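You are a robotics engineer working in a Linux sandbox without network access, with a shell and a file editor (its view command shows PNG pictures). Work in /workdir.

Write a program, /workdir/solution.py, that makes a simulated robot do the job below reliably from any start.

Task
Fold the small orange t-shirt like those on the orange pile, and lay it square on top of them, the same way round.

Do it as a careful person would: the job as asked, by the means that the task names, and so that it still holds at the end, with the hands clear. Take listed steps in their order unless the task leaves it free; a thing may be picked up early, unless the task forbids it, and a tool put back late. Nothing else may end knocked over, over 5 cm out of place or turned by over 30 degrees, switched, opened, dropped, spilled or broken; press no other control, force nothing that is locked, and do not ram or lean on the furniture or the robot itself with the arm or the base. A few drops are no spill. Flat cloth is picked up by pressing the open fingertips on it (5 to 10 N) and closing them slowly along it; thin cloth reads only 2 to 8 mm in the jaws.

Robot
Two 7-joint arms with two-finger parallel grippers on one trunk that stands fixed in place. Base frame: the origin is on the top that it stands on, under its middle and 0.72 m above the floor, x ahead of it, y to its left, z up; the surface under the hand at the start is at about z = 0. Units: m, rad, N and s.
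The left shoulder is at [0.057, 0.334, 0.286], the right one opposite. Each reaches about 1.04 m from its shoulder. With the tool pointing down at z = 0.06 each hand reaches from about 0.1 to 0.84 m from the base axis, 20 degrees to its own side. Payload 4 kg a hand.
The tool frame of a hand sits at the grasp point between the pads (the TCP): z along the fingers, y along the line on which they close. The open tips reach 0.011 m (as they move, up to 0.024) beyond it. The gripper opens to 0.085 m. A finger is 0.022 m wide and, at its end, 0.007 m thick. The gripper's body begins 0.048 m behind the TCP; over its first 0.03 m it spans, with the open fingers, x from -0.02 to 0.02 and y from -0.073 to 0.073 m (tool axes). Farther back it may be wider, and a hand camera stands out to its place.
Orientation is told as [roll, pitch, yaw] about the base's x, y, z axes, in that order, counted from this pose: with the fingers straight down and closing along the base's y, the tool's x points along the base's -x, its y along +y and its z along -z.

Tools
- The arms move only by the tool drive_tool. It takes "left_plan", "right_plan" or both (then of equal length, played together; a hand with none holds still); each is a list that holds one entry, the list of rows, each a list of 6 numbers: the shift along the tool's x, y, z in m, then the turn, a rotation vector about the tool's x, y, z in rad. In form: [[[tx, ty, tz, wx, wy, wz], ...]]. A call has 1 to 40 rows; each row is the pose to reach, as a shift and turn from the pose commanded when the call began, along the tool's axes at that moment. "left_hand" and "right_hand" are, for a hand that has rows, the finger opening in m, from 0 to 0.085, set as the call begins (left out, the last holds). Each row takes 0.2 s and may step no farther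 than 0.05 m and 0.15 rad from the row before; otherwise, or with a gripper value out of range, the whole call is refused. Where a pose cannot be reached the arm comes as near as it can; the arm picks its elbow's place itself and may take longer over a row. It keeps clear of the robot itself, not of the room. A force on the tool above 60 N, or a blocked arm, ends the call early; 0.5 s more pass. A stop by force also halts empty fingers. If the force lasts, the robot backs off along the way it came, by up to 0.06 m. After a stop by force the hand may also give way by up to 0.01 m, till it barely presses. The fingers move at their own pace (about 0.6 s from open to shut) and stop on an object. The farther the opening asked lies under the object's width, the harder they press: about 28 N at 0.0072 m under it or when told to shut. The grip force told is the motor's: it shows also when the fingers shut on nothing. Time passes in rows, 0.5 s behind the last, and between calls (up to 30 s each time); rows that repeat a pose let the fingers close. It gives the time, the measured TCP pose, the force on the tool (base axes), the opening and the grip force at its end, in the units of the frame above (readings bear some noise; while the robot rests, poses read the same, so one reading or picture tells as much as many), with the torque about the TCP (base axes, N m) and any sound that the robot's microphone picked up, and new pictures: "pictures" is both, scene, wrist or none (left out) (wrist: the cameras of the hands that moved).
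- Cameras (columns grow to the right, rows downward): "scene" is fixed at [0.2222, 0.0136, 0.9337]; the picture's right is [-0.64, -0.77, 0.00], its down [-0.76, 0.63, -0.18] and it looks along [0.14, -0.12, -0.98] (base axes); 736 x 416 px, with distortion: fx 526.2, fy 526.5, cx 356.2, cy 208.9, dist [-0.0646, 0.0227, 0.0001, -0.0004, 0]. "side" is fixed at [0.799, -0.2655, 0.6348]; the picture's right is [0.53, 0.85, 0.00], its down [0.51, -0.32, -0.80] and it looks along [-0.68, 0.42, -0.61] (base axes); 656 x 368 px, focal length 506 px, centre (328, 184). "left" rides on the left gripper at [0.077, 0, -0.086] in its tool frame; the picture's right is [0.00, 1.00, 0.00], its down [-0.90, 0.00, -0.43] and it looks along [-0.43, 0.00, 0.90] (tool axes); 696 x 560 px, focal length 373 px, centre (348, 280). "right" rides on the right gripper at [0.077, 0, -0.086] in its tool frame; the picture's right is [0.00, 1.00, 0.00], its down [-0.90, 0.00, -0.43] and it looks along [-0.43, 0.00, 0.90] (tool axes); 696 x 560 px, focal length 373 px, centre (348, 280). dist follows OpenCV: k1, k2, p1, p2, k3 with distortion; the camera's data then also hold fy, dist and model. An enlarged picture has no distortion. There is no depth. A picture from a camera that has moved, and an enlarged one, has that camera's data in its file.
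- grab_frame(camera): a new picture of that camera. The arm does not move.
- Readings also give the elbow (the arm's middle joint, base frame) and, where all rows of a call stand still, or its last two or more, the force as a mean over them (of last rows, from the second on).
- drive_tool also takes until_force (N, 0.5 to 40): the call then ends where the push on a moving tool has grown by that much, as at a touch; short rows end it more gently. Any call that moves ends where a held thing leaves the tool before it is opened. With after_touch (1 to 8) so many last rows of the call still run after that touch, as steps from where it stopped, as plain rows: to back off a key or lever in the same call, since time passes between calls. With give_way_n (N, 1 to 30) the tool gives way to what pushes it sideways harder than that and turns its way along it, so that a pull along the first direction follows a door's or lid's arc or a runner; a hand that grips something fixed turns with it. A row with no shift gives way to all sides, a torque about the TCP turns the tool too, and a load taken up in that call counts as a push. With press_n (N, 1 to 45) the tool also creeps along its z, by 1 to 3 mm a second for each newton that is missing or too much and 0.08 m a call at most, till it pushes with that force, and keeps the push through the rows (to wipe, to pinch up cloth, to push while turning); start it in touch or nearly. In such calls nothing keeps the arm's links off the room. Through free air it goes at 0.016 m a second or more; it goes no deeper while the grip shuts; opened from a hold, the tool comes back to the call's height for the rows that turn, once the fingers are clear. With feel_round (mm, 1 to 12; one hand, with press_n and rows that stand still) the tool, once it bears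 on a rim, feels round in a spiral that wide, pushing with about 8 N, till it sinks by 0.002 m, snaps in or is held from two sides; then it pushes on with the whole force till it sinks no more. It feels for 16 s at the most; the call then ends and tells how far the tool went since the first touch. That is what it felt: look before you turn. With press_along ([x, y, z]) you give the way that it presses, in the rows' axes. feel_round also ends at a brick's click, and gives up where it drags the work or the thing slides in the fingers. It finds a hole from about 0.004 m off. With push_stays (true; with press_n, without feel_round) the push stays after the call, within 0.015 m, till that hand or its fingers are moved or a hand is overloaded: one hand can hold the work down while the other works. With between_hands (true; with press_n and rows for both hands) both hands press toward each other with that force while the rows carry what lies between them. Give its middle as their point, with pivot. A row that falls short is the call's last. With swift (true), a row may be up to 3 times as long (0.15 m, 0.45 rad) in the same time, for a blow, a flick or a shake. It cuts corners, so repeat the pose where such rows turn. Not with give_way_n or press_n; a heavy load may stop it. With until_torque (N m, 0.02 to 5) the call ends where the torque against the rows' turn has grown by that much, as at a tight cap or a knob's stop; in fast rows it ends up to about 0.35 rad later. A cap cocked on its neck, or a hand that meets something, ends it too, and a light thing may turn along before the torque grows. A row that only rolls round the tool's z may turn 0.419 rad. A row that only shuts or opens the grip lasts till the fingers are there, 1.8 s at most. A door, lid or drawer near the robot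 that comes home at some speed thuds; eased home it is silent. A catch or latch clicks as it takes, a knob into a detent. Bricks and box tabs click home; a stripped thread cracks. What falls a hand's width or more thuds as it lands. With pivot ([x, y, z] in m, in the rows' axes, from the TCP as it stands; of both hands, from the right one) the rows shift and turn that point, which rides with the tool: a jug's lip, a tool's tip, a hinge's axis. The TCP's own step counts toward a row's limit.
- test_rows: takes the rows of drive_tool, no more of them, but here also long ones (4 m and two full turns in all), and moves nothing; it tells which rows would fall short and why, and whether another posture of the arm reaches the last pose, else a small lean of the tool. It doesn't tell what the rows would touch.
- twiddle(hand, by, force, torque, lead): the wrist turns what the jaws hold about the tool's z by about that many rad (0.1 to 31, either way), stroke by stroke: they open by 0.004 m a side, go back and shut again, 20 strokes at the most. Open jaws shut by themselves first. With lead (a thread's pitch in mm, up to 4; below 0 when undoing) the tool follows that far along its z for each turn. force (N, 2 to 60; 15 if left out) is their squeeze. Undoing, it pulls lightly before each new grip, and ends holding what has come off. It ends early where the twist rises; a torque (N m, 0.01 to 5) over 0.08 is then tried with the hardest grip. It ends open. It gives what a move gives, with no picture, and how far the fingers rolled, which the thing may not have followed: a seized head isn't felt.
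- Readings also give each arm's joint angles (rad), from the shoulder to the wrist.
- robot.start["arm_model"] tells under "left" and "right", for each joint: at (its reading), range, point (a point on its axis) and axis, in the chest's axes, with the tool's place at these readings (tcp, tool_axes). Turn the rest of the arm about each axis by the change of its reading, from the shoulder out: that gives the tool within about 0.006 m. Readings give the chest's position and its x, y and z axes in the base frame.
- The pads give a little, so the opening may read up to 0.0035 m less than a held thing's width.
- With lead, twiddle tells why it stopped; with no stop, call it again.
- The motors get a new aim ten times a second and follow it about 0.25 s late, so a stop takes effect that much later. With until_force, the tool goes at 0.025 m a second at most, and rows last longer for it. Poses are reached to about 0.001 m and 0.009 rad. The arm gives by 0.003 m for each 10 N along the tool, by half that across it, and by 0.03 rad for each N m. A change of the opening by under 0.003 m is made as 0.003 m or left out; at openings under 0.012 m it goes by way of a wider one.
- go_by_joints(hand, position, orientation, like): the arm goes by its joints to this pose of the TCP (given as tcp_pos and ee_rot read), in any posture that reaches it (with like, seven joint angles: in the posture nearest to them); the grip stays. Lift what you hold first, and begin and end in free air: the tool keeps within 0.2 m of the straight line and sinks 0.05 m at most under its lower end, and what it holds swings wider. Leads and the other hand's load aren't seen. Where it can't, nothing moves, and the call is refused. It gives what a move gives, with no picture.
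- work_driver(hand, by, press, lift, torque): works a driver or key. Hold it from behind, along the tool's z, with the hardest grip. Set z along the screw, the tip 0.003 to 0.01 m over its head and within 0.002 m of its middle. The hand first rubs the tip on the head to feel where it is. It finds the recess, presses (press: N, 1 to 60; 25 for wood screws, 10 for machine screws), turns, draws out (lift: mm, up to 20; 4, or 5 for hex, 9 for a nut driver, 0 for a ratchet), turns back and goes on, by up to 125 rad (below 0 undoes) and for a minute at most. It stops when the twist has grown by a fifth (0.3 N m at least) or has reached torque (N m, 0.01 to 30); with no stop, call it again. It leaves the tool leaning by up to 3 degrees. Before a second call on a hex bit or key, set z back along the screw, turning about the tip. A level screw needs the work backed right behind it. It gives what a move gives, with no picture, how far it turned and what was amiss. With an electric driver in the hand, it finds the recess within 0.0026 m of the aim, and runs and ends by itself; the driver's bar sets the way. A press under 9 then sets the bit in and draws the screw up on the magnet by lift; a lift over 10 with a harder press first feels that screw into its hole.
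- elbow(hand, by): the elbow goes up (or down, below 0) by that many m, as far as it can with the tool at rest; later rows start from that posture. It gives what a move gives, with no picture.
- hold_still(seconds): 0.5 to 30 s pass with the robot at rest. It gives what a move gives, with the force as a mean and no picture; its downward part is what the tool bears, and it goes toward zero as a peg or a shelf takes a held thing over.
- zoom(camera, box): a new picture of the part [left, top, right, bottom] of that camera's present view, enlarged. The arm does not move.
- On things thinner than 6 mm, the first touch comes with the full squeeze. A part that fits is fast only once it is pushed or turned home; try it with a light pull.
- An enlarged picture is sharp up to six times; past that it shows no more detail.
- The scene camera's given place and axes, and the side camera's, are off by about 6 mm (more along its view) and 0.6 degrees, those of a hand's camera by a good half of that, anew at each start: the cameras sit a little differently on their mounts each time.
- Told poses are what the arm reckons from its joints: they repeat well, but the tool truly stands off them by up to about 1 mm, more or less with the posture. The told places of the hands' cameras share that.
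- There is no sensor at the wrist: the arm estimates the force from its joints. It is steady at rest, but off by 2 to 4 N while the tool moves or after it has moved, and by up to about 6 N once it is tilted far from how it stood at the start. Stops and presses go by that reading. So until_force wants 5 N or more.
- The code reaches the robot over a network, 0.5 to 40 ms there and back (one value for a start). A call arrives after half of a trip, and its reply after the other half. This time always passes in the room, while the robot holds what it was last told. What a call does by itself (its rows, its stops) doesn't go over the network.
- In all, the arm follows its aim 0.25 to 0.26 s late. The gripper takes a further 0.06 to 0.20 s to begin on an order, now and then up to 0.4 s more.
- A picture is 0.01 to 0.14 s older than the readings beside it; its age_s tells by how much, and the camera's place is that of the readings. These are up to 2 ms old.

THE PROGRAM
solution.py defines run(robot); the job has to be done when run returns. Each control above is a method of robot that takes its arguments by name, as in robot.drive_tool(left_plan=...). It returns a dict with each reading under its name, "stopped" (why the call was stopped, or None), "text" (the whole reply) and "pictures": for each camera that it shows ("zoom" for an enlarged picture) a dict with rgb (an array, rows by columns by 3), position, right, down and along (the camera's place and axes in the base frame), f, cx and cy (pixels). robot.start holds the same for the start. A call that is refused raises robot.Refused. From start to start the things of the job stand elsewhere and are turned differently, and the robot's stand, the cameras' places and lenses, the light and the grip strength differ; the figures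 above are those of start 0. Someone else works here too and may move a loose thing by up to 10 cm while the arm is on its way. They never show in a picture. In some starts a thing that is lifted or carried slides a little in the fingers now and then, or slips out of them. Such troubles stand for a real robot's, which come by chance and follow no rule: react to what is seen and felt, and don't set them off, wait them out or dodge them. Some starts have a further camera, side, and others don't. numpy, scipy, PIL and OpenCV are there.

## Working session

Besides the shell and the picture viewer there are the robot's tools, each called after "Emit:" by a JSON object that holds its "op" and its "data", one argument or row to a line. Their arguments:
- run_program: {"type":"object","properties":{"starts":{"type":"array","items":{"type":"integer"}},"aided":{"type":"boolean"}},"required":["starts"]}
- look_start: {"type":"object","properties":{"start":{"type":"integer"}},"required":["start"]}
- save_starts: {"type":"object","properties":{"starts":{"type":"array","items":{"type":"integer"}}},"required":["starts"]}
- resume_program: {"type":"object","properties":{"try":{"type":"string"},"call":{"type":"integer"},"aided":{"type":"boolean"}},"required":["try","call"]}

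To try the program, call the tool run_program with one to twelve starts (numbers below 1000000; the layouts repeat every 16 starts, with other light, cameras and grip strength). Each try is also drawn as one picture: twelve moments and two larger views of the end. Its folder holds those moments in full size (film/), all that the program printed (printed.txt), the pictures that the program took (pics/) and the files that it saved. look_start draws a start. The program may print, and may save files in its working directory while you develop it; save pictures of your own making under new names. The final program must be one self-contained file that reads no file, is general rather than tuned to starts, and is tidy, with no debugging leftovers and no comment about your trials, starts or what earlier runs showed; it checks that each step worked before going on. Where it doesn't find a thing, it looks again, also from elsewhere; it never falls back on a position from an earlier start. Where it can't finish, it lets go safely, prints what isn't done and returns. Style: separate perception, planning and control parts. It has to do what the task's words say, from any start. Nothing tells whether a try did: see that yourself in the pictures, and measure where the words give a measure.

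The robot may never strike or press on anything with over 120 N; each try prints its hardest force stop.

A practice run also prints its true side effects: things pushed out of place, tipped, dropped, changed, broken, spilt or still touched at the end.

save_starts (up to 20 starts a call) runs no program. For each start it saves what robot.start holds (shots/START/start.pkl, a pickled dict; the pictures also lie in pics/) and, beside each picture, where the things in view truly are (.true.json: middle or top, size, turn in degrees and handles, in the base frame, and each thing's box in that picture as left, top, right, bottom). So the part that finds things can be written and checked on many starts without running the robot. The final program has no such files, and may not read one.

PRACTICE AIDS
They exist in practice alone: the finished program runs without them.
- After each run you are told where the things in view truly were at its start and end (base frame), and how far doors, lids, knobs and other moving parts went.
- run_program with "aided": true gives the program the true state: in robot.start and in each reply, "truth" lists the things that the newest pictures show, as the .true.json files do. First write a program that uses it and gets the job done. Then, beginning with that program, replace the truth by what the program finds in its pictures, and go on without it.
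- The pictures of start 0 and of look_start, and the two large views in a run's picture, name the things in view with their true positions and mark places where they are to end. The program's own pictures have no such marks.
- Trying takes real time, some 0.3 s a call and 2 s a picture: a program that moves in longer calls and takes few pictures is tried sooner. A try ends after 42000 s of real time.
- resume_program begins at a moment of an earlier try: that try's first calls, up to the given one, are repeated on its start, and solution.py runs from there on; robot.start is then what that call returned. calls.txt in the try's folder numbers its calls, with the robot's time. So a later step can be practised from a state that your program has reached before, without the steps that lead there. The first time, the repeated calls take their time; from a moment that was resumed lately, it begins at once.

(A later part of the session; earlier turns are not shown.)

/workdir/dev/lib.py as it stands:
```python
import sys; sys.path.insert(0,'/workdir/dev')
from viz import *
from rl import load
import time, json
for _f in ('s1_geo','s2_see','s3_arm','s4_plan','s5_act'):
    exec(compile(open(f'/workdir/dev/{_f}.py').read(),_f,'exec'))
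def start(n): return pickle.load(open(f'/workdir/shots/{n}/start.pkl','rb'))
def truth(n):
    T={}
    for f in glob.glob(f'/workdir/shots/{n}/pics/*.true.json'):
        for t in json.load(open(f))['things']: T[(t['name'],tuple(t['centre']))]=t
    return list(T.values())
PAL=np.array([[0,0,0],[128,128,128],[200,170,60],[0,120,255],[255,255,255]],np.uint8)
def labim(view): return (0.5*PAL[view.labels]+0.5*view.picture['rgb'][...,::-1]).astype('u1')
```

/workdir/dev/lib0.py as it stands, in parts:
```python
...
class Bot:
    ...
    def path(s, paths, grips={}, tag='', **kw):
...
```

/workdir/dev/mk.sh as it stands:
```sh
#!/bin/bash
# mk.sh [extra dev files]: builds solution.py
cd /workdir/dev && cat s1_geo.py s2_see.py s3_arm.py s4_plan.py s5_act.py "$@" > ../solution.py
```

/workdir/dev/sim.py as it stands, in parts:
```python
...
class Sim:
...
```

```bash
cd /workdir/dev; cat s3_arm.py
```

```text
# =========================================================================== planning: the arms

HAND_BALLS = (((0, 0, -0.24), 0.05), ((0, 0, -0.17), 0.05), ((0, 0, -0.11), 0.048), ((0, 0.035, -0.06), 0.032),
              ((0, -0.035, -0.06), 0.032), ((0, 0, 0), 0.022), ((0.077, 0, -0.095), 0.035),
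              ((0.06, 0.025, -0.16), 0.035), ((0.06, -0.025, -0.16), 0.035))
POST_BALLS = [((0, 0, 0.02), 0.055), ((0.035, 0, 0.075), 0.045), ((-0.03, 0, 0.075), 0.05)] + [
    ((-0.25 * z, 0, z), 0.035) for z in np.arange(0.12, 0.9, 0.05)]


class Arm:
    """Kinematics of one arm, for many postures at once."""

    def __init__(self, start, hand):
        model = start["arm_model"][hand]
        chest, axes = np.array(start["chest position"]), np.array(start["chest axes"])
        self.zero, self.limits = np.array(model["at"]), np.array(model["range"])
        self.points = np.array(model["point"]) @ axes + chest
        self.axes = np.array([unit(a) for a in np.array(model["axis"]) @ axes])
        self.tcp = np.array(model["tcp"]) @ axes + chest
        self.tool = (np.array(model["tool_axes"]) @ axes).T
        self.cross = np.array([np.cross(np.eye(3), a) for a in self.axes])
        self.shoulder = self.points[1]
        self.side = np.sign(self.shoulder[1])

    def forward(self, q):
        """TCP, tool axes, joint points and joint axes."""
        turn, shift = np.broadcast_to(np.eye(3), (len(q), 3, 3)), np.zeros((len(q), 3))
        points, axes = [], []
        for i in range(7):
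            point = turn @ self.points[i] + shift
            points.append(point)
            axes.append(turn @ self.axes[i])
            d = (q[:, i] - self.zero[i])[:, None, None]
            turn = turn @ (np.eye(3) + np.sin(d) * self.cross[i] + (1 - np.cos(d)) * (self.cross[i] @ self.cross[i]))
            shift = point - turn @ self.points[i]
        return turn @ self.tcp + shift, turn @ self.tool, np.stack(points, 1), np.stack(axes, 1)

    def solve(self, q, tcp, tool, rounds):
        """Least joint steps toward a pose, within the limits; gives the postures and their misses."""
        low, high = self.limits[:, 0] + 0.02, self.limits[:, 1] - 0.02
        for k in range(rounds + 1):
            place, now, points, axes = self.forward(q)
            error = np.hstack([tcp - place, Rotation.from_matrix(tool @ now.transpose(0, 2, 1)).as_rotvec()])
            miss = norm(error[:, :3]) + 0.2 * norm(error[:, 3:])
            if k == rounds:
                return q, miss
            jacobian = np.concatenate([np.cross(axes, place[:, None] - points), axes], 2)
            for _ in range(2):
                square = jacobian.transpose(0, 2, 1) @ jacobian + 1e-4 * np.eye(6)
                step = (jacobian @ np.linalg.solve(square, error[..., None]))[..., 0]
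                stuck = ((q <= low) & (step < 0)) | ((q >= high) & (step > 0))
                if not stuck.any():
                    break
                jacobian = jacobian * ~stuck[..., None]
            step /= np.maximum(1, np.abs(step).max(1, keepdims=True) / 0.6)
            q = np.clip(q + step, low, high)

    def postures(self, way):
        """Different elbow-up postures that reach a pose."""
        tcp, tool = tool_poses([way])
        bearing = -self.side * angle_of(tcp[0] - self.shoulder)
        seeds = np.array([[bearing + 1.2 * swing, 0.5, swing, 1.7, -0.4 * swing, 1.1, roll]
                          for swing in (-1.7, -1.2, -0.8, -0.4, 0.0, 0.5, 1.0) for roll in (-2.2, 0.0, 2.2)])
        seeds[:, 0] = wrap(seeds[:, 0])
        q, miss = self.solve(np.clip(seeds, *self.limits.T), tcp, tool, 16)
        q = q[miss < 0.002]
        return q[np.unique(np.round(q / 0.3), axis=0, return_index=True)[1]]

    def follow(self, q, rows):
        """Postures along the rows (posture, row, joint) and a cost that grows near the limits."""
        track, worst = [], np.zeros(len(q))
        for tcp, tool in zip(*tool_poses(rows)):
            new, miss = self.solve(q, tcp, tool, 2)
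            worst = np.maximum(worst, miss + 0.02 * excess(np.abs(new - q).max(1), 0.45))
            track.append(new)
            q = new
        track = np.stack(track, 1)
        room = np.minimum(track - self.limits[:, 0], self.limits[:, 1] - track).min(1)
        return track, 13 * (excess(0.3, room) ** 2).sum(1) + 1000 * excess(worst, 0.002)

    def leans(self, tip, leans):
        """A rough cost of reaching a point with each of these leans, and points along the arm (lean, point, 3)."""
        upper, fore = norm(self.points[3] - self.shoulder), norm(self.points[5] - self.points[3])
        angle = norm(leans)[:, None]
        fingers = np.hstack([leans * np.sinc(angle / np.pi), -np.cos(angle)])
        wrist = tip - (norm(self.tcp - self.points[5]) + TIP) * fingers
        reach = norm(wrist - self.shoulder)[:, None]
        out = (wrist - self.shoulder) / reach
        up = [0.0, 0.0, 1.0] - out[:, 2:] * out
        along = np.minimum(upper, (upper ** 2 + reach ** 2 - fore ** 2) / (2 * reach))
        elbow = self.shoulder + along * out + np.sqrt(excess(upper ** 2, along ** 2)) * up / norm(up)[:, None]
        bend = np.arccos(np.clip(((wrist - elbow) * fingers).sum(1) / norm(wrist - elbow), -1, 1))
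        strain = (excess(reach[:, 0], 0.69) + excess(0.275, reach[:, 0]) + 0.3 * excess(bend, 1.75)
                  + excess(0.08, norm((wrist - self.shoulder)[:, :2])))
        points = [tip - 0.12 * fingers, tip - 0.22 * fingers] + [wrist + s * (elbow - wrist) for s in (0, 0.3, 0.6, 1)]
        points += [self.shoulder + s * (elbow - self.shoulder) for s in (0.55, 0.28)]
        return 60 * strain + 2 * angle[:, 0] + 2 * angle[:, 0] ** 2, np.stack(points, 1)

    def body(self, q):
        """Balls that cover the arm and its hand: centres (..., ball, 3) and radii."""
        tcp, tool, points, _ = self.forward(q.reshape(-1, 7))
        shoulder, elbow, wrist = points[:, 1], points[:, 3], points[:, 5]
        balls = [(shoulder + s * (elbow - shoulder), 0.055) for s in (0.3, 0.55, 0.8, 1.0)]
        balls += [(elbow + s * (wrist - elbow), 0.052) for s in (0.25, 0.5, 0.75, 1.0)]
        balls += [(tcp + tool @ np.array(offset), radius) for offset, radius in HAND_BALLS]
        centres = np.stack([b[0] for b in balls], 1)
        return centres.reshape(q.shape[:-1] + centres.shape[1:]), np.array([b[1] for b in balls])


HOVER = 0.15         # the height from which a hand comes down on cloth
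APART = 0.26         # how far apart the hands are where each can move by its joints
OPEN, LOOSE = 0.085, 0.024       # the fingers' opening for looking and for letting go
EASY, SNUG, TIGHT = 10.0, 13.0, 16.0     # limits for the cost of a plan
# How cloth is pinched at an edge: the opening, how far inside the edge its middle lies, the tilt that brings the outer
# finger down beside a thick edge, and the least that the jaws must then hold.
Grip = namedtuple("Grip", "bite inset tilt least")
THIN, THICK = Grip(0.032, 0.008, 0.0, 0.001), Grip(0.04, 0.013, 0.1, 0.0036)
THING_HEIGHT = 0.05  # how high the other things on the table are taken to be
LOW_BALLS = np.array([(0, 0.024, 0, 0.016), (0, -0.024, 0, 0.016), (0, 0.035, -0.06, 0.028), (0, -0.035, -0.06, 0.028),
                      (0.077, 0, -0.095, 0.03)])
LEANS = disc(1.05, 0.06)
GAZE = unit([-0.19, 0.0, 0.98])      # the middle of what a hand's camera sees past the fingers, in tool axes
EYE, EYE_AXES = np.array([0.077, 0.0, -0.086]), np.array([[0.0, 1.0, 0.0], [-0.9, 0.0, -0.43], [-0.43, 0.0, 0.9]])


def least_gap(centres, radii, other_centres, other_radii):
    """The least gap between two sets of balls at each moment."""
    return (norm(centres[..., :, None, :] - other_centres[..., None, :, :])
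            - radii[:, None] - other_radii).min((-1, -2))


def crowding(gap):
    return (excess(0.025, gap) / 0.012) ** 2 + 1500 * excess(-0.003, gap)


# Routes by hand from a pinch to a release, with their cost and, if any, a function for the cost of later steps.
Candidate = namedtuple("Candidate", "cost routes sequel", defaults=[None])


class Plan:
    """Routes for the hands, and the postures in which to begin them. Each route runs: clear of the other hand,
    over the spot, pinch, ..., release, off the cloth, up, clear of the other hand."""

    def __init__(self, cost, routes, postures):
        self.cost, self.postures, self.grip = cost, postures, THIN
        self.approach, self.over, self.pinch, self.release = (
            {hand: route[k] for hand, route in routes.items()} for k in (0, 1, 2, -4))
        self.carry = {hand: route[3:-3] for hand, route in routes.items()}
        self.retreat = {hand: route[-3:] for hand, route in routes.items()}


class Planner:
    """Finds postures and leans with which the arms can follow routes and keep clear of the robot."""

    def __init__(self, start, table):
        self.table = table
        self.arms = {hand: Arm(start, hand) for hand in HANDS}
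        self.barred = {hand: [] for hand in HANDS}       # places that a hand has failed to reach
        fixed = POST_BALLS + [(at_height(arm.shoulder, z), 0.055) for arm in self.arms.values()
                              for z in (0.03, 0.09, 0.15, 0.21, 0.27)]
        self.fixed = np.array([ball[0] for ball in fixed], float), np.array([ball[1] for ball in fixed])

    def balls(self, joints, openings):
        """Balls that cover all of the robot that can get into a picture."""
        parts = [self.fixed]
        for hand, arm in self.arms.items():
            centres, radii = arm.body(joints[hand])
            tcp, tool = arm.forward(joints[hand][None])[:2]
            fingers = np.array([(0, side * (openings[hand] / 2 + out), z, radius) for side in (-1, 1) for out, z, radius
                                in ((0.004, 0.008, 0.016), (0.006, -0.006, 0.017), (0.008, -0.022, 0.02))])
            solid = radii > 0.025
            parts += [(centres[solid], radii[solid]), (tcp[0] + fingers[:, :3] @ tool[0].T, fingers[:, 3])]
        return np.vstack([part[0] for part in parts]), np.concatenate([part[1] for part in parts])

    def beside_robot(self, points):
        """How far points of the table lie from the robot's fixed parts."""
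        low = self.fixed[0][:, 2] < 0.3
        return (norm(points[..., None, :2] - self.fixed[0][low, :2]) - self.fixed[1][low]).min(-1)

    def strain(self, hand, points):
        """A rough cost of pinching cloth at these points."""
        away, across = (norm(points - self.arms[name].shoulder[:2]) for name in (hand, OTHER[hand]))
        return ((excess(0.26, away) / 0.05) ** 2 + (excess(away, 0.68) / 0.07) ** 2 + (excess(0.18, across) / 0.035) ** 2
                + (excess(0.135, norm(points - [0.03, 0.0])) / 0.02) ** 2 + (excess(0.0, points[..., 0]) / 0.05) ** 2)

    def pair_strain(self, left, right):
        crossed = excess(right[..., 1] - left[..., 1], 0) / (0.3 * norm(left - right))
        return self.strain("left", left) + self.strain("right", right) + crossed ** 2

    def posture_cost(self, hand, track):
        """Cost of the arm's nearness to the robot's fixed parts, the table and barred places; and its balls."""
        centres, radii = self.arms[hand].body(track)
        gap = least_gap(centres[..., 2:, :], radii[2:], *self.fixed).min(1)
        low = excess(0.45, centres[..., 3, 2].min(1)) + excess(0.18, centres[..., 7, 2].min(1))
        barred = sum(norm(centres - place).min((1, 2)) < 0.06 for place in self.barred[hand][-5:])
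        return crowding(gap) + 10 * low + 2 * barred, centres, radii

    def clutter(self, rows):
        """Cost of the hand's nearness to other things and to the table's edge, where it is down at the table."""
        rows = [way for way in rows if way.tip[2] < 0.028]
        if not rows:
            return 0.0
        tcp, tool = tool_poses(rows)
        centres = tcp[:, None] + LOW_BALLS[:, :3] @ tool.transpose(0, 2, 1)
        gap = np.maximum(centres[..., 2] - THING_HEIGHT, self.table.clearance(centres[..., :2])) - LOW_BALLS[:, 3]
        room = self.table.room(np.array([way.tip[:2] for way in rows]))
        short = np.array([excess(0.005, gap.min()), excess(0.022, room.min())])
        return ((short / 0.004) ** 2 + [3000, 1500] * excess(short, [0.006, 0.009])).sum()

    def options(self, hand, rows, now, limit):
        """The best few ways to follow rows, with the hand either way round: (cost, flip, posture, balls)."""
        arm, found = self.arms[hand], []
        for flip in (0.0, np.pi):
            flipped = [way.but(yaw=way.yaw + flip) for way in rows]
            clutter = self.clutter(flipped)
            postures = arm.postures(flipped[0]) if clutter < limit else []
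            if len(postures):
                track, cost = arm.follow(postures, flipped)
                extra, centres, radii = self.posture_cost(hand, track[:, ::2])
                cost += extra + clutter + 0.05 * np.abs(postures - now).max(1)
                found += [(cost[i], flip, postures[i], (centres[i], radii)) for i in np.argsort(cost)[:6]]
        return [option for option in found if option[0] < limit]

    def cramping(self, points):
        """A rough cost of the nearness to the robot's fixed parts, for points along an arm from its hand on."""
        return crowding(least_gap(points[:, :6], np.full(6, 0.05), *self.fixed))

    def shortlist(self, hand, way, pinching=False):
        """The leans that best bring a pose into reach, their rough costs, and points along the arm for each.
        For a pinch, both fingers stay level."""
        leans = np.outer(np.arange(-10, 11) * 0.06, heading(way.yaw)) if pinching else LEANS
        cost, points = self.arms[hand].leans(way.tip, leans)
        for count in (70, 500):
            some = np.argsort(cost)[:count]
            crowded = cost[some] + self.cramping(points[some])
            if crowded.min() < cost[some].max():
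                break
        few = np.argsort(crowded)[:70]
        return leans[some[few]], crowded[few], points[some[few]]

    def leaning(self, ways, pinching=False, margin=0.015):
        """Poses for one or both hands with the least leans that bring them into reach and keep the arms apart."""
        shortlists = [self.shortlist(hand, way, pinching) for hand, way in ways.items()]
        if len(ways) == 1 or norm(ways["left"].tip - ways["right"].tip) > 0.45:
            picks = [np.argmin(cost) for _, cost, _ in shortlists]
        else:
            (_, cost_a, points_a), (_, cost_b, points_b) = shortlists
            apart = cdist(points_a.reshape(-1, 3), points_b.reshape(-1, 3))
            gap = apart.reshape(points_a.shape[:2] + points_b.shape[:2]).min(1).min(2) - 0.11
            picks = np.unravel_index(np.argmin(cost_a[:, None] + cost_b + crowding(gap - margin)), gap.shape)
        return {hand: way.but(lean=leans[pick] + pinching * way.lean)
                for (hand, way), (leans, _, _), pick in zip(ways.items(), shortlists, picks)}

    def parting(self, hand, way, other):
        """Poses to which a hand can draw away from the other one, each with a rough cost."""
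        away = angle_of(way.tip - other.tip)
        moves = [np.zeros(2)] + [far * heading(away + turn) for far in (0.08, 0.16) for turn in (-0.8, 0.0, 0.8)]
        ways = [way.but(xy=way.tip[:2] + move) for move in moves]
        costs, points = zip(*[(cost[0], points[0]) for _, cost, points in (self.shortlist(hand, way) for way in ways)])
        passing = self.cramping((points + points[0]) / 2)
        return [(cost + 20 * excess(0.08, self.beside_robot(way.tip)) + 10 * move @ move, way)
                for cost, way, move in zip(costs + passing, ways, moves)]

    def rising(self, ways):
        """The poses over the hands' places: straight above them, and from there clear of each other."""
        above = {hand: way.but(z=HOVER + excess(way.tip[2], 0.03)) for hand, way in ways.items()}
        if len(ways) == 1 or norm(ways["left"].tip - ways["right"].tip) > APART:
            return [above, above]
        pairs = itertools.product(*(self.parting(hand, way, above[OTHER[hand]]) for hand, way in above.items()))
        pair = min(pairs, key=lambda pair: pair[0][0] + pair[1][0] + 60 * excess(APART, norm(pair[0][1].tip - pair[1][1].tip)))
        return [above, self.leaning({hand: way for hand, (_, way) in zip(above, pair)})]

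    def plan(self, routes, joints, limit, margin=0.015):
        """The plan for these routes, or None. If the arms crowd each other, they are leant farther apart."""
        stations = [self.leaning(dict(zip(routes, ways)), k == 0, margin) for k, ways in enumerate(zip(*routes.values()))]
        stations = self.rising(stations[0])[::-1] + stations + self.rising(stations[-1])
        leant = {hand: [station[hand] for station in stations] for hand in routes}
        rows, choices = in_rows({hand: route[:1] + route for hand, route in leant.items()}), []
        tips = [np.array([way.tip for way in ways]) for ways in rows.values()]
        snag = (excess(0.035, self.beside_robot(np.linspace(tips[0], tips[-1], 7)).min()) / 0.025) ** 2
        for hand in HANDS:
            if hand in rows:
                choices.append(self.options(hand, rows[hand], joints[hand], limit))
            else:
                posture = self.parked(hand, joints)[1]
                choices.append([(0.0, 0.0, posture, self.arms[hand].body(posture))])
            if not choices[-1]:
                return None
        cost, pair = min(((a[0] + b[0] + crowding(least_gap(*a[3], *b[3]).min()), (a, b))
                          for a, b in itertools.product(*choices)), key=lambda choice: choice[0])
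        chosen = dict(zip(HANDS, pair))
        cost += snag + sum(2 * norm(route[2].lean) for route in leant.values())
        turned = {hand: [way.but(yaw=way.yaw + chosen[hand][1]) for way in route] for hand, route in leant.items()}
        plans = [Plan(cost, turned, {hand: chosen[hand][2] for hand in HANDS})] * int(cost < limit)
        if len(routes) == 2 and margin < 0.09 and -0.05 < least_gap(*pair[0][3], *pair[1][3]).min() < 0.008:
            plans += filter(None, [self.plan(routes, joints, limit, margin + 0.04)])
        return min(plans, key=lambda plan: plan.cost, default=None)

    def best(self, candidates, joints, limit):
        """The best plan among candidates, or None if none costs less than the limit."""
        best, found = None, 0
        for candidate in sorted(candidates, key=lambda candidate: candidate.cost)[:50]:
            if best and (candidate.cost + 0.4 > best.cost or found > 9):
                break
            plan = self.plan(candidate.routes, joints, limit)
            if plan:
                found += 1
                plan.cost += candidate.cost
                if candidate.sequel and (best is None or plan.cost < best.cost):
                    plan.cost += candidate.sequel()
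                best = plan if best is None or plan.cost < best.cost else best
        return best

    def nearest(self, hand, way, now):
        """The best posture for one pose: (cost, posture)."""
        arm = self.arms[hand]
        postures = arm.postures(way)
        if not len(postures):
            return np.inf, now
        cost = (arm.follow(postures, [way])[1] + self.posture_cost(hand, postures[:, None])[0]
                + 0.1 * np.abs(postures - now).max(1) + 0.02 * np.abs(postures - now).sum(1))
        return cost.min(), postures[np.argmin(cost)]

    def parked(self, hand, joints):
        """A pose out of the other hand's way, and its posture."""
        arm = self.arms[hand]
        spot = arm.shoulder[:2] + [0.29, 0.12 * arm.side]
        tcp, tool = arm.forward(joints[hand][None])[:2]
        now = Way.of_tool(tcp[0], tool[0])
        if norm(now.tip - at_height(spot, 0.28)) < 0.03:
            return now, joints[hand]
        ways = [Way(spot, 0.28, now.yaw + turn) for turn in (0.0, -1.2, 1.2)]
        costs, postures = zip(*[self.nearest(hand, way, joints[hand]) for way in ways])
        return ways[np.argmin(costs)], postures[np.argmin(costs)]

    def glide(self, hand, start, goal, joints, like):
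        """The route between two poses that best keeps clear of the robot and ends near this posture; and the posture
        at its end."""
        arm, other, found = self.arms[hand], self.arms[OTHER[hand]].body(joints[OTHER[hand]]), []
        for ahead, up, turns in itertools.product((0.0, 0.12, 0.25), (0.0, 0.1), (-1, 0, 1)):
            end = goal.but(yaw=start.yaw + wrap(goal.yaw - start.yaw) + 2 * np.pi * turns)
            via = start.toward(end, 0.5)
            route = [self.leaning({hand: via.but(xy=via.tip[:2] + [ahead, 0], z=via.tip[2] + up)})[hand], end]
            (track,), (cost,) = arm.follow(joints[hand][None], in_rows({hand: [start] + route})[hand])
            centres, radii = arm.body(track)
            gaps = np.array([least_gap(centres[:, 2:], radii[2:], *self.fixed), least_gap(centres, radii, *other)])
            cost += crowding(gaps - 0.015).mean() + np.abs(track[-1] - like).max() + ahead + up
            found.append((cost, route, track[-1]))
        return min(found, key=lambda choice: choice[0])[1:]

    def view_cost(self, hand, way, wanted, postures):
        """Cost of the points that a hand's camera does not see from this pose, and of the other arm's nearness."""
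        (tcp,), (tool,) = tool_poses([way])
        eye = tcp + tool @ EYE
        rays = at_height(wanted, 0.0) - eye
        x, y, z = EYE_AXES @ tool.T @ rays.T
        lost = (np.abs(x) > 0.88 * z) | (y < -0.72 * z) | (y > 0.7 * z) | behind_balls(
            eye, rays / norm(rays)[:, None], *self.balls(postures, dict.fromkeys(HANDS, OPEN)))
        gap = least_gap(*self.arms["left"].body(postures["left"]), *self.arms["right"].body(postures["right"]))
        return 15 * lost.mean() + crowding(gap - 0.015) + 5 * excess(0.15, gap)

    def viewpoint(self, wanted, height, joints, not_from=()):
        """The hand that can best look at these points of the table, and goals (pose, posture) for both hands."""
        spot, found = (wanted.min(0) + wanted.max(0)) / 2, []
        rest = {hand: self.parked(hand, joints) for hand in HANDS}
        for hand, yaw in itertools.product(HANDS, np.arange(8) * np.pi / 4):
            way = Way(spot, height, yaw)
            for _ in range(8):
                way = self.leaning({hand: way})[hand]
                (tcp,), (tool,) = tool_poses([way])
                eye, gaze = tcp + tool @ EYE, tool @ GAZE
                miss = spot - (eye - gaze * eye[2] / min(gaze[2], -0.3))[:2]
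                way = way.but(xy=way.tip[:2] + 0.5 * miss)
            cost, posture = self.nearest(hand, way, joints[hand])
            goals = {**rest, hand: (way, posture)}
            cost += self.view_cost(hand, way, wanted, {name: goal[1] for name, goal in goals.items()})
            cost += 4 * (norm(eye[:2] - spot) / eye[2]) ** 2 + sum(20 * excess(0.15, norm(eye - used)) for used in not_from)
            found.append((cost, hand, goals))
        return min(found, key=lambda choice: choice[0])[1:]

    def beside(self, hand, here, wanted, joints):
        """A pose a little to the side of this one from which the camera, turned as before, also sees these points."""
        found = []
        for angle in np.arange(8) * np.pi / 4:
            way = here.but(xy=here.tip[:2] + 0.13 * heading(here.yaw + angle))
            track, (cost,) = self.arms[hand].follow(joints[hand][None], in_rows({hand: [here, way]})[hand])
            cost += self.posture_cost(hand, track)[0][0] + 0.5 * abs(np.cos(angle))
            found.append((cost + self.view_cost(hand, way, wanted, {**joints, hand: track[0, -1]}), way))
        return min(found, key=lambda choice: choice[0])[1]

    def sequence(self, goals, joints):
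        """Moves (hand, pose, posture) that bring both arms to their goals and keep them clear of each other."""
        aside = {hand: self.parked(hand, joints) for hand in HANDS}
        found = []
        for parked in ((), HANDS[:1], HANDS[1:], HANDS, HANDS[::-1]):
            for order in (HANDS, HANDS[::-1]):
                moves = [(hand, *aside[hand]) for hand in parked] + [(hand, *goals[hand]) for hand in order]
                now, gap = dict(joints), 0.02
                for hand, _, posture in moves:
                    track = now[hand] + np.linspace(0, 1, 20)[2:, None] * (posture - now[hand])
                    other = self.arms[OTHER[hand]].body(now[OTHER[hand]])
                    gap = min(gap, least_gap(*self.arms[hand].body(track), *other).min())
                    now[hand] = posture
                found.append((0.003 * len(parked) - gap, moves))
        return min(found, key=lambda choice: choice[0])[1]
```

```bash
cd /workdir/dev; cat s4_plan.py
```

```text
# =========================================================================== planning: laying the shirt out

BODY = np.vstack([RIM[::5], [p for p in disc(0.35, 0.04) + [0, LENGTH / 2] if FLAT.distance(p) < -0.015]])
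# The way down on which hanging cloth stays taut: the way still to go and the height, as shares of its length,
# and the share of the drag still to come.
DESCENT = ((1.0, 1.04, 1.0), (0.83, 0.94, 0.88), (0.65, 0.81, 0.7), (0.42, 0.63, 0.42), (0.13, 0.31, 0.18),
           (0.02, 0.09, 0.06), (0.0, 0.0, 0.0))
SHOULDERS = np.array([[-0.14, 0.052], [0.14, 0.052]])
FRONT = 0.22         # how far ahead the hands keep where they carry cloth past the robot
CROSSING = 0.225     # how far the hands may cross for two corners that are taken blind
LET_GO = 0.012       # the fingertips' height over the cloth's bed when they open


class Hold:
    """Where to pinch the shirt, and the room that it takes when laid from there. `ends` and `cover` are given in
    the frame of the lay, whose y runs from the hands to the cloth's tail. `pattern` is that frame on the pattern,
    where that is known; `final` tells that the shirt should come to lie flat on its face; `outward` is the direction
    of the corner that a single hand takes; `seat` is the height at which the spots lie."""

    def __init__(self, kind, spots, span, cover, drop, drag, pattern=None, final=False, cost=0.0, outward=None, seat=0.0):
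        self.kind, self.spots, self.cover, self.drop, self.drag = kind, np.array(spots), cover, drop, drag
        self.pattern, self.final, self.cost, self.outward, self.seat = pattern, final, cost, outward, seat
        self.ends = np.array([[-span / 2, 0], [span / 2, 0]])[:len(spots)]

    @classmethod
    def by_pattern(cls, kind, spots, points, final):
        if left_of(points[1] - points[0]) @ (FLAT.middle - points[0]) < 0:
            spots, points = spots[::-1], points[::-1]
        frame = Frame(points.mean(0), angle_of(points[1] - points[0]))
        cover, span = frame.local(BODY), max(norm(spots[1] - spots[0]), norm(points[1] - points[0]))
        drooping = excess(SHOULDERS[1, 0], np.abs(points[:, 0])).sum()
        return cls(kind, spots, span, cover, cover[:, 1].max(), 0.05, frame, final, 60 * drooping)

    @classmethod
    def by_tip(cls, spot, outward, seat=0.0):
        return cls("tip", [spot], 0.0, trapezium(0.1, 0.26, 0.47), 0.5, 0.15, outward=outward, seat=seat)

    @classmethod
    def by_ends(cls, spots):
        span = norm(spots[1] - spots[0])
        drop = np.interp(span, (0.34, 0.46), (0.42, 0.33))
        return cls("ends", spots, span, trapezium(span + 0.06, 0.25, drop - 0.02), drop, 0.12)


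def trapezium(near_width, far_width, length):
    return np.array([(across * np.interp(y, (0, length), (near_width, far_width)), y)
                     for across in np.linspace(-0.5, 0.5, 9) for y in np.linspace(-0.03, length, 11)])


def final_holds(kind, part, face_up):
    """The holds from which the shirt is laid on its face."""
    return [Hold.by_pattern(kind, spots, points * (MIRROR if face_up else 1), True) for spots, points in part.handles]


def passing_holds(kind, part):
    """Holds from which the shirt is laid either side up, to be taken by its shoulders next."""
    return [Hold.by_pattern(kind, spots, points * side, False) for spots, points in part.handles for side in (1, MIRROR)]


def blind_holds(shape, last_ends, hangs):
    """Holds at corners of a shirt whose lie is not understood, best first. It is hung by one corner and laid, which
    brings another corner to its far end; once both ends are true corners, it is taken by the two. `hangs` tells how
    often in a row it has hung by one corner."""
    tips = [(point - 0.014 * outward, outward, sharp) for point, outward, sharp in shape.tips()]
    held = lambda spot: any(norm(spot - end) < 0.06 for end in last_ends)
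    found = []
    for spot, outward, sharp in tips:
        far = norm(spot - (last_ends[0] if hangs and last_ends else shape.middle))
        found.append((sharp + 0.7 * far - 0.2 * held(spot), [Hold.by_tip(spot, outward)]))
    least_span, least_sharp = (0.43, 0.66) if hangs == 1 else (0.35, 0.62)
    for (a, _, sharp_a), (b, _, sharp_b) in itertools.combinations(tips if hangs else [], 2):
        if norm(a - b) > least_span and min(sharp_a, sharp_b) > least_sharp:
            found.append((sharp_a + sharp_b + 1.5 * norm(a - b), [Hold.by_ends([a, b]), Hold.by_ends([b, a])]))
    return [holds for _, holds in sorted(found, key=lambda choice: -choice[0])]


def inner_holds(shape, planner):
    """Holds at the spot of the shirt that is easiest to reach, for when its corners are not."""
    spots = shape.middle + disc(0.25, 0.02)
    cost = np.minimum(*[planner.strain(hand, spots) for hand in HANDS]) + cramped(planner.table, spots)
    spot = spots[np.argmin(cost + 1000 * excess(shape.distance(spots), -0.02) + norm(spots - shape.middle))]
    return [Hold.by_tip(spot, axis) for axis in np.eye(2)]


def taut_descent(drop, drag, comb=0.0):
    """The way down for cloth that hangs this far: (way still to go, height over its bed). The open fingers then go
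    on by `comb`, to smooth the pleat that they held."""
    return [(way * drop + pull * drag, height * drop) for way, height, pull in DESCENT] + [(-comb, 0.0)]


def carry_routes(hands, spots, ends, tail, descent, middle, lines=None, seat=0.0, bed=0.0, lean=(0.0, 0.0)):
    """Routes that lift cloth by these spots till it hangs free, and lay it down with the hands ending at `ends`
    and the cloth behind them in the direction `tail`. `lines` are a single hand's yaw before and after."""
    order = np.array([1 if hand == "left" else -1 for hand in hands]) * (len(hands) - 1)
    if lines is None:
        lines = [wrap(angle_of(order @ pair) - np.pi / 2) + np.pi / 2 for pair in (spots, ends)]
    spans = norm(spots[0] - spots[-1]), norm(ends[0] - ends[-1])
    start, end, drop = spots.mean(0), ends.mean(0), descent[0][1]
    lifted, hung = start + 0.7 * (middle - start), end + tail * descent[0][0]
    stations = [(start, seat, 0.0), (start + 0.25 * (middle - start), seat + 0.35 * drop, 0.0), (lifted, seat + drop, 0.0)]
    count = max(2, int(np.ceil(abs(lines[1] - lines[0]) / 0.5)))
    stations += [(lifted + share * (hung - lifted), drop + max(seat, bed) + 0.04, share)
                 for share in np.arange(1, count + 1) / count]
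    stations += [(end + tail * way, bed + LET_GO + height, 1.0) for way, height in descent]
    routes = {hand: [] for hand in hands}
    for centre, z, share in stations:
        line, span = np.interp(share, (0, 1), lines), np.interp(share, (0, 1), spans)
        tips = centre + np.outer(order, span / 2 * heading(line))
        if 0 < share < 1:
            tips[:, 0] += min(0.12, max(excess(FRONT, tips[:, 0]) * (np.abs(tips[:, 1]) < 0.48)))
        for hand, tip in zip(hands, tips):
            routes[hand].append(Way(tip, z, line, lean))
    return routes


def free_origins(table):
    origins = MAP[::10, ::10].reshape(-1, 2)
    return origins[table.room(origins) > 0.015].astype(float)


def cramped(table, points):
    """A rough cost of pinching so near to the table's edge or to other things."""
    return (excess(0.035, table.room(points)) ** 2 + excess(0.055, table.clearance(points)) ** 2) / 0.014 ** 2


def hemmed_in(table, points):
    """A milder cost that keeps the hands well away from both where there is room."""
    return 0.5 * excess(0.12, table.room(points)) + 30 * excess(0.085, table.clearance(points))


def overlap(table, points):
    """A rough cost of cloth coming to lie at these points."""
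    return np.clip(1 - table.room(points) / 0.03, 0, 2.5) ** 2


def brushing(table, points):
    """A further cost where cloth at these points would drag other things along."""
    return 0.3 * (table.clearance(points) < 0.02)


def blocked(planner, points):
    """A rough cost of the robot standing where cloth should lie."""
    return (excess(0.005, planner.beside_robot(points).min(0)) / 0.012) ** 2


def shoulder_cost(planner, spots, joints):
    """What it would cost to lift the shirt by these spots, with the hands either way round."""
    plans = [planner.plan({hand: route[:2] for hand, route in carry_routes(
        hands, spots, spots, np.zeros(2), taut_descent(0.38, 0.0), spots.mean(0)).items()}, joints, EASY)
        for hands in itertools.permutations(HANDS)]
    return sum(0.4 * plan.cost if plan else 5.0 for plan in plans) + 10 * (not any(plans))


def lay_candidates(hold, middle, planner, joints, sites):
    """Places on the table for the shirt, with the routes that lay it there. A final lay goes to one of the sites."""
    table, far = planner.table, hold.cover[hold.cover[:, 1] > 0.8 * hold.drop]
    if hold.final:
        places = [(site.frame.angle + hold.pattern.angle, site.frame.place([hold.pattern.origin]), site.cost) for site in sites]
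    else:
        places = [(angle, free_origins(table), 0.0) for angle in np.arange(24) * np.pi / 12]
    found = []
    for angle, origins, cost in places:
        turn = Frame((0, 0), angle)
        placed = lambda points: origins + turn.place(points)[:, None]
        ends, hung = placed(hold.ends), placed(hold.ends + [0, hold.drop + hold.drag])
        cost = cost + 0.02 * overlap(table, placed(far + [0, hold.drag])).sum(0)
        cost += hold.cost + (cramped(table, ends) + hemmed_in(table, ends)).sum(0)
        if not hold.final:
            cost += 0.1 * overlap(table, placed(hold.cover)).sum(0) + blocked(planner, placed(hold.cover))
            cost += brushing(table, placed(np.vstack([hold.cover, far + [0, 0.7 * hold.drag]]))).sum(0)
        if hold.pattern is None:
            reach = np.minimum(*[planner.strain(hand, placed(far[::3])) for hand in HANDS])
            cost += np.minimum(6, reach + 0.3 * cramped(table, placed(far[::3]))).mean(0)
            if len(hold.spots) == 1:
                both = placed(np.array([[0.0, 0.0], [0.0, 0.42]]))
                cost += 0.5 * np.minimum(planner.pair_strain(*both), planner.pair_strain(*both[::-1]))
        elif not hold.final:
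            shoulders = placed(hold.pattern.local(SHOULDERS))
            cost += (cramped(table, shoulders).sum(0) + 0.3 * overlap(table, placed(hold.pattern.local(COLLAR_RIM[::8]))).sum(0)
                     + sum(np.minimum(5, planner.pair_strain(*pair)) for pair in (shoulders, shoulders[::-1])))
        for hands in itertools.permutations(HANDS, len(hold.spots)):
            if len(hands) == 1:
                total = cost + sum(weight * planner.strain(hands[0], points[0])
                                   for weight, points in ((1, hold.spots), (1, ends), (0.5, hung)))
                lines = [(angle_of(hold.outward), angle_of(hold.outward) + wrap(angle + spin - angle_of(hold.outward)))
                         for spin in (np.pi / 2, np.pi)]
            else:
                left, right = hands.index("left"), hands.index("right")
                if hold.pattern is None and hold.spots[right, 1] - hold.spots[left, 1] > CROSSING:
                    continue
                total = cost + sum(weight * planner.pair_strain(points[left], points[right])
                                   for weight, points in ((1, hold.spots), (1, ends), (0.5, hung)))
                lines = [None]
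            i, sequel = np.argmin(total), None
            if hold.pattern is not None and not hold.final:
                sequel = partial(shoulder_cost, planner, shoulders[:, i], joints)
            for line in lines:
                routes = carry_routes(hands, hold.spots, ends[:, i], turn.axes[1], taut_descent(hold.drop, hold.drag),
                                      middle, line, hold.seat)
                spin = routes[hands[0]][-1].yaw - routes[hands[0]][0].yaw
                found.append(Candidate(total[i] + 0.1 * (len(hands) * spin) ** 2, routes, sequel))
    return found


# =========================================================================== planning: folding

SLEEVE, SIDE_HEM = np.array([0.225, 0.103]), np.array([HALF_WIDTH - 0.008, LENGTH - 0.016])
SIDES = np.array([[-1.0, 0.0], [1.0, 0.0]])
# The way over a fold on which the cloth stays taut without being dragged: the distance before the crease and the
# height, as shares of the flap's length. The fingers open before the last of these.
ARC = ((0.85, 0.22), (0.6, 0.5), (0.15, 0.75), (-0.2, 0.7), (-0.6, 0.36), (-0.88, 0.08), (-1.0, 0.0), (-1.0, 0.3))
# How much of a flap's length the pinch and the crease take up: of the first side, the second side and the hem.
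FIRST_CREEP, SECOND_CREEP, HEM_CREEP = 0.022, 0.014, 0.027
TUCK = 0.009         # and how much more of a sleeve that has hung down and lies tucked in
LAY_CREEP = 0.02     # how much farther than the fingers the pinched cloth comes to lie
HEM_SHORT = 0.08     # how much shorter than the packet its hem's layer hangs
PACKET_DRAG = 0.075  # how far the packet trails as it is laid
HEM_MARGIN = 0.015   # how far from its sides the strip is taken by the hem
PACKET_MARGIN = 0.03  # and the packet by its fold
HEM_ROOM = 0.06      # how far from other things the hem should lie, for the fingers to get down beside it
TWISTS = (-0.2, 0.2, -0.4, 0.4)      # turns of the hands about their own axes that may free the wrists from their limits

Site = namedtuple("Site", "cost frame")


class Folder:
    """Plans the folds that give the shirt the size of those on the pile, and the move onto it. The shirt is folded
    narrower at its hem, which spreads when the packet hangs."""

    def __init__(self, planner, pile, joints, twists):
        self.planner, self.pile, self.joints, self.twists = planner, pile, joints, twists
        self.creases = pile.box.width / 2 + np.array([0.0, -0.008])     # from the middle, at the sleeve and the hem
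        self.width, self.length = self.creases.sum(), pile.box.length - 0.003

    def best(self, candidates):
        """The best plan, with the hands twisted if there is no other."""
        twisted = [Candidate(cost + 12 * abs(twist), {hand: [way.but(yaw=way.yaw + twist) for way in route]
                                                      for hand, route in routes.items()})
                   for cost, routes, _ in candidates for twist in self.twists]
        return self.planner.best(candidates, self.joints, TIGHT) or self.planner.best(twisted, self.joints, TIGHT)

    def fold(self, spots, landings, bed):
        """Takes edges up at these spots and over to where they are to land."""
        routes = []
        for spot, landing in zip(spots, landings):
            half, yaw = (spot - landing) / 2, angle_of(spot - landing) + np.pi / 2
            routes.append([Way(spot, 0.0, yaw)] + [
                Way(landing + half * (1 + way), (bed + LET_GO) * min(1, 1.5 - way) + height * norm(half), yaw, step=0.035)
                for way, height in ARC])
        return self.best([Candidate(0.1 * sum(map(self.planner.strain, hands, spots)), dict(zip(hands, routes)))
                          for hands in itertools.permutations(HANDS)])

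    def side(self, frame, points, creases, creep=FIRST_CREEP):
        """Folds the side with these points in, along a line that passes them this far from the shirt's middle.
        A sleeve that lies at the table's edge is taken farther in."""
        points, side = points.copy(), np.sign(points[0, 0])
        inward = np.outer(np.arange(0.0, excess(abs(points[0, 0]), 0.19) + 0.001, 0.005), [-side, 0.0])
        points[0] += inward[np.argmin(cramped(self.planner.table, frame.place(points[0] + inward)) + 40 * norm(inward))]
        landings = np.column_stack([side * (2 * creases + creep) - points[:, 0], points[:, 1]])
        return self.fold(frame.place(points), frame.place(landings), 0.003)

    def side_of(self, shape, frame, side, tucked, first_crease=None):
        """Folds a side in by its sleeve and its hem corner; the second one at an even distance from the first."""
        points = np.array([sleeve_end(shape, frame, side) - [0.011 * side, 0],
                           frame.local(corner_spot(shape, frame, SIDE_HEM * [side, 1])[0])])
        tuck = np.array([TUCK * tucked, 0.0])
        if first_crease is None:
            return self.side(frame, points, self.creases, FIRST_CREEP + tuck)
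        off = np.polyval(first_crease, points[:, 1]) - self.creases
        return self.side(frame, points, self.creases - np.clip(0.5 * off, -0.008, 0.008), SECOND_CREEP + tuck)

    def hem(self, frame, points):
        """Folds the strip's lower half up by these points of its hem, or by points beside them."""
        plans = []
        for wider in (0.0, -0.005, 0.008):
            spots = points + SIDES * wider - [0, THIN.inset]
            landings = spots * [1, -1] + [0, 2 * self.length + HEM_CREEP]
            plans += filter(None, [self.fold(frame.place(spots), frame.place(landings), 0.008)])
            if plans and plans[-1].cost < EASY:
                break
        return min(plans, key=lambda plan: plan.cost, default=None)

    def transfer(self, frame, length, points):
        """Takes the packet by these points of its fold, or a little farther apart, and lays it face up on the pile.
        The way down is that for the hem's layer, which is the shorter one and comes to lie underneath."""
        box, descent, candidates = self.pile.box, taut_descent(length - HEM_SHORT, PACKET_DRAG, 0.022), []
        descent.insert(0, (descent[0][0] + 0.02, length - 0.012))
        for hands, wider in itertools.product(itertools.permutations(HANDS), (0.0, 0.01)):
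            spots = points + SIDES * wider - [0, THICK.inset]
            ends = box.frame.place(spots * MIRROR + [0, (box.length - length) / 2 - LAY_CREEP])
            candidates.append(Candidate(150 * wider, carry_routes(
                hands, frame.place(spots), ends, -box.frame.axes[1], descent,
                frame.place([0, length / 2]), bed=self.pile.top + 0.02, lean=-THICK.tilt * frame.axes[1])))
        plan = self.best(candidates)
        if plan:
            plan.grip = THICK
        return plan

    def cost(self, frame, limit):
        """What the folds and the move to the pile would cost the arms, for a shirt lying flat in this frame.
        The side folds leave the hem a little farther out."""
        crept, hem = Frame(frame.place([0, 0.006]), frame.angle), SIDES * (self.creases[1] - HEM_MARGIN) + [0, LENGTH + 0.009]
        steps = [partial(self.side, frame, np.array([SLEEVE, SIDE_HEM]) * side, self.creases) for side in (1, MIRROR)]
        steps += [partial(self.hem, crept, hem),
                  partial(self.transfer, frame, self.length, SIDES * (self.width / 2 - PACKET_MARGIN) + [0, self.length])]
        cost = (excess(HEM_ROOM, self.planner.table.clearance(crept.place(hem)).min()) / 0.008) ** 2
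        for step in steps[::-1]:
            plan = step()
            if plan is None or plan.cost > limit:
                return np.inf
            cost += plan.cost
        return cost

    def sites(self, limit):
        """The best places at which to lay the shirt flat for folding."""
        table, strain, origins = self.planner.table, self.planner.pair_strain, free_origins(self.planner.table)
        pairs = [np.array([SLEEVE - [0.02, 0], SIDE_HEM]) * side for side in (1, MIRROR)]
        pairs += [SIDES * (self.width / 2 - HEM_MARGIN) + [0, y] for y in (LENGTH, 2 * self.length + HEM_CREEP - LENGTH)]
        weights, rough = np.where(np.abs(BODY[:, 0]) > HALF_WIDTH + 0.02, 0.03, 0.12), []
        for angle in np.arange(48) * np.pi / 24:
            placed = lambda points: origins + Frame((0, 0), angle).place(points)[:, None]
            room = weights @ overlap(table, placed(BODY)) + 0.5 * cramped(table, placed(np.vstack(pairs))).sum(0)
            room += blocked(self.planner, placed(np.clip(RIM[::3], -0.2, [0.2, LENGTH])))
            room += 20 * weights @ brushing(table, placed(BODY))
            cost = room + 0.3 * sum(np.minimum(strain(a, b), strain(b, a)) for a, b in map(placed, pairs))
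            cost += 2 * np.cos(angle) ** 2 + 3 * excess(np.cos(angle - self.pile.box.frame.angle), 0.3)
            for _ in range(3):
                i = np.argmin(cost)
                rough.append((cost[i], room[i], Frame(origins[i], angle)))
                cost = np.where(norm(origins - origins[i]) < 0.035, np.inf, cost)
        found = []
        for cost, room, frame in sorted(rough, key=lambda place: place[0])[:60]:
            if len(found) > 15 or (len(found) > 5 and cost > min(site.cost for site in found) + 3):
                break
            found += [site for site in [Site(room + self.cost(frame, limit), frame)] if np.isfinite(site.cost)]
        return found
```

```bash
cd /workdir/dev; export OMP_NUM_THREADS=1 OPENBLAS_NUM_THREADS=1; ./mk.sh; cat fakerun.py; wc -l ../solution.py; python -m pyflakes ../solution.py 2>&1 | head; python -c "import ast;ast.parse(open('/workdir/solution.py').read())"; awk 'length>125' ../solution.py | wc -l
```

```text
import sys,os; sys.path.insert(0,'/workdir/dev')
import sim
n=int(sys.argv[1]); os.makedirs(f'/tmp/fr{n}',exist_ok=True); os.chdir(f'/tmp/fr{n}')
if os.path.exists('log.pkl'): os.remove('log.pkl')
G={}; exec(compile(open('/workdir/solution.py').read(),'solution','exec'),G)
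r=sim.Sim(n); r.single=True
ns=G['Job'].next_step
def spy(self,patch):
    s=ns(self,patch); r.single=s.name=='lay it out'; return s
G['Job'].next_step=spy
G['FIRST_CREEP']=G['SECOND_CREEP']=G['HEM_CREEP']=float(os.environ.get('CREEP',0.0)); G['CAP']=int(sys.argv[2]); G['run'](r); print(n,r.t,r.warn[:4])
1811 ../solution.py
python3.13: No module named pyflakes
9
```

```bash
cd /workdir/dev; export OMP_NUM_THREADS=1 OPENBLAS_NUM_THREADS=1
cat > fakefinal.py <<'E'
import sys,os; sys.path.insert(0,'/workdir/dev')
import sim
n=int(sys.argv[1]); os.makedirs(f'/tmp/fr{n}',exist_ok=True); os.chdir(f'/tmp/fr{n}')
G={}; exec(compile(open('/workdir/solution.py').read(),'solution','exec'),G)
r=sim.Sim(n); r.single=True
ns=G['Job'].next_step
def spy(self,patch):
    s=ns(self,patch); r.single=s.name=='lay it out'; return s
G['Job'].next_step=spy
G['FIRST_CREEP']=G['SECOND_CREEP']=G['HEM_CREEP']=0.0; G['Job'].STEPS=int(sys.argv[2]); G['run'](r); print(n,r.t,r.warn[:4])
E
(time timeout 500 python fakefinal.py 9 9) > /tmp/a.txt 2>&1 &
(time timeout 500 python fakefinal.py 2 9) > /tmp/b.txt 2>&1 &
wait; cat /tmp/a.txt /tmp/b.txt
python - <<'E'
import ast,re,collections
src=open('/workdir/solution.py').read()
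names=collections.Counter(re.findall(r'[A-Za-z_][A-Za-z_0-9]*',src))
t=ast.parse(src)
for n in ast.walk(t):
    if isinstance(n,(ast.FunctionDef,ast.ClassDef)) and names[n.name]<2: print('unused',n.name)
for n in t.body:
    if isinstance(n,ast.Assign):
        for x in ast.walk(n.targets[0]):
            if isinstance(x,ast.Name) and names[x.id]<2: print('unused',x.id)
E
```

```text
lay it out
lay it out
lay it out
lay it out
lay it out
lay it out
lay it out
lay it out
lay it out
not done: the shirt is still on the table
9 397.95200764539624 []

real	2m20.213s
user	2m16.477s
sys	0m2.848s
lay it out
lay it out
lay it out
lay it out
lay it out
lay it out
lay it out
fold a side in
fold a side in
not done: the shirt is still on the table
2 337.1578443041003 ['collide -0.016']

real	2m45.314s
user	2m39.238s
sys	0m2.618s
```

```bash
cd /workdir; mkdir -p dev/old/b023; cp dev/s[1-5]_*.py solution.py dev/old/b023/; tail -5 solution.py
```

```text
def run(robot):
    job = Job(robot)
    job.run()
    print(job.report())
```

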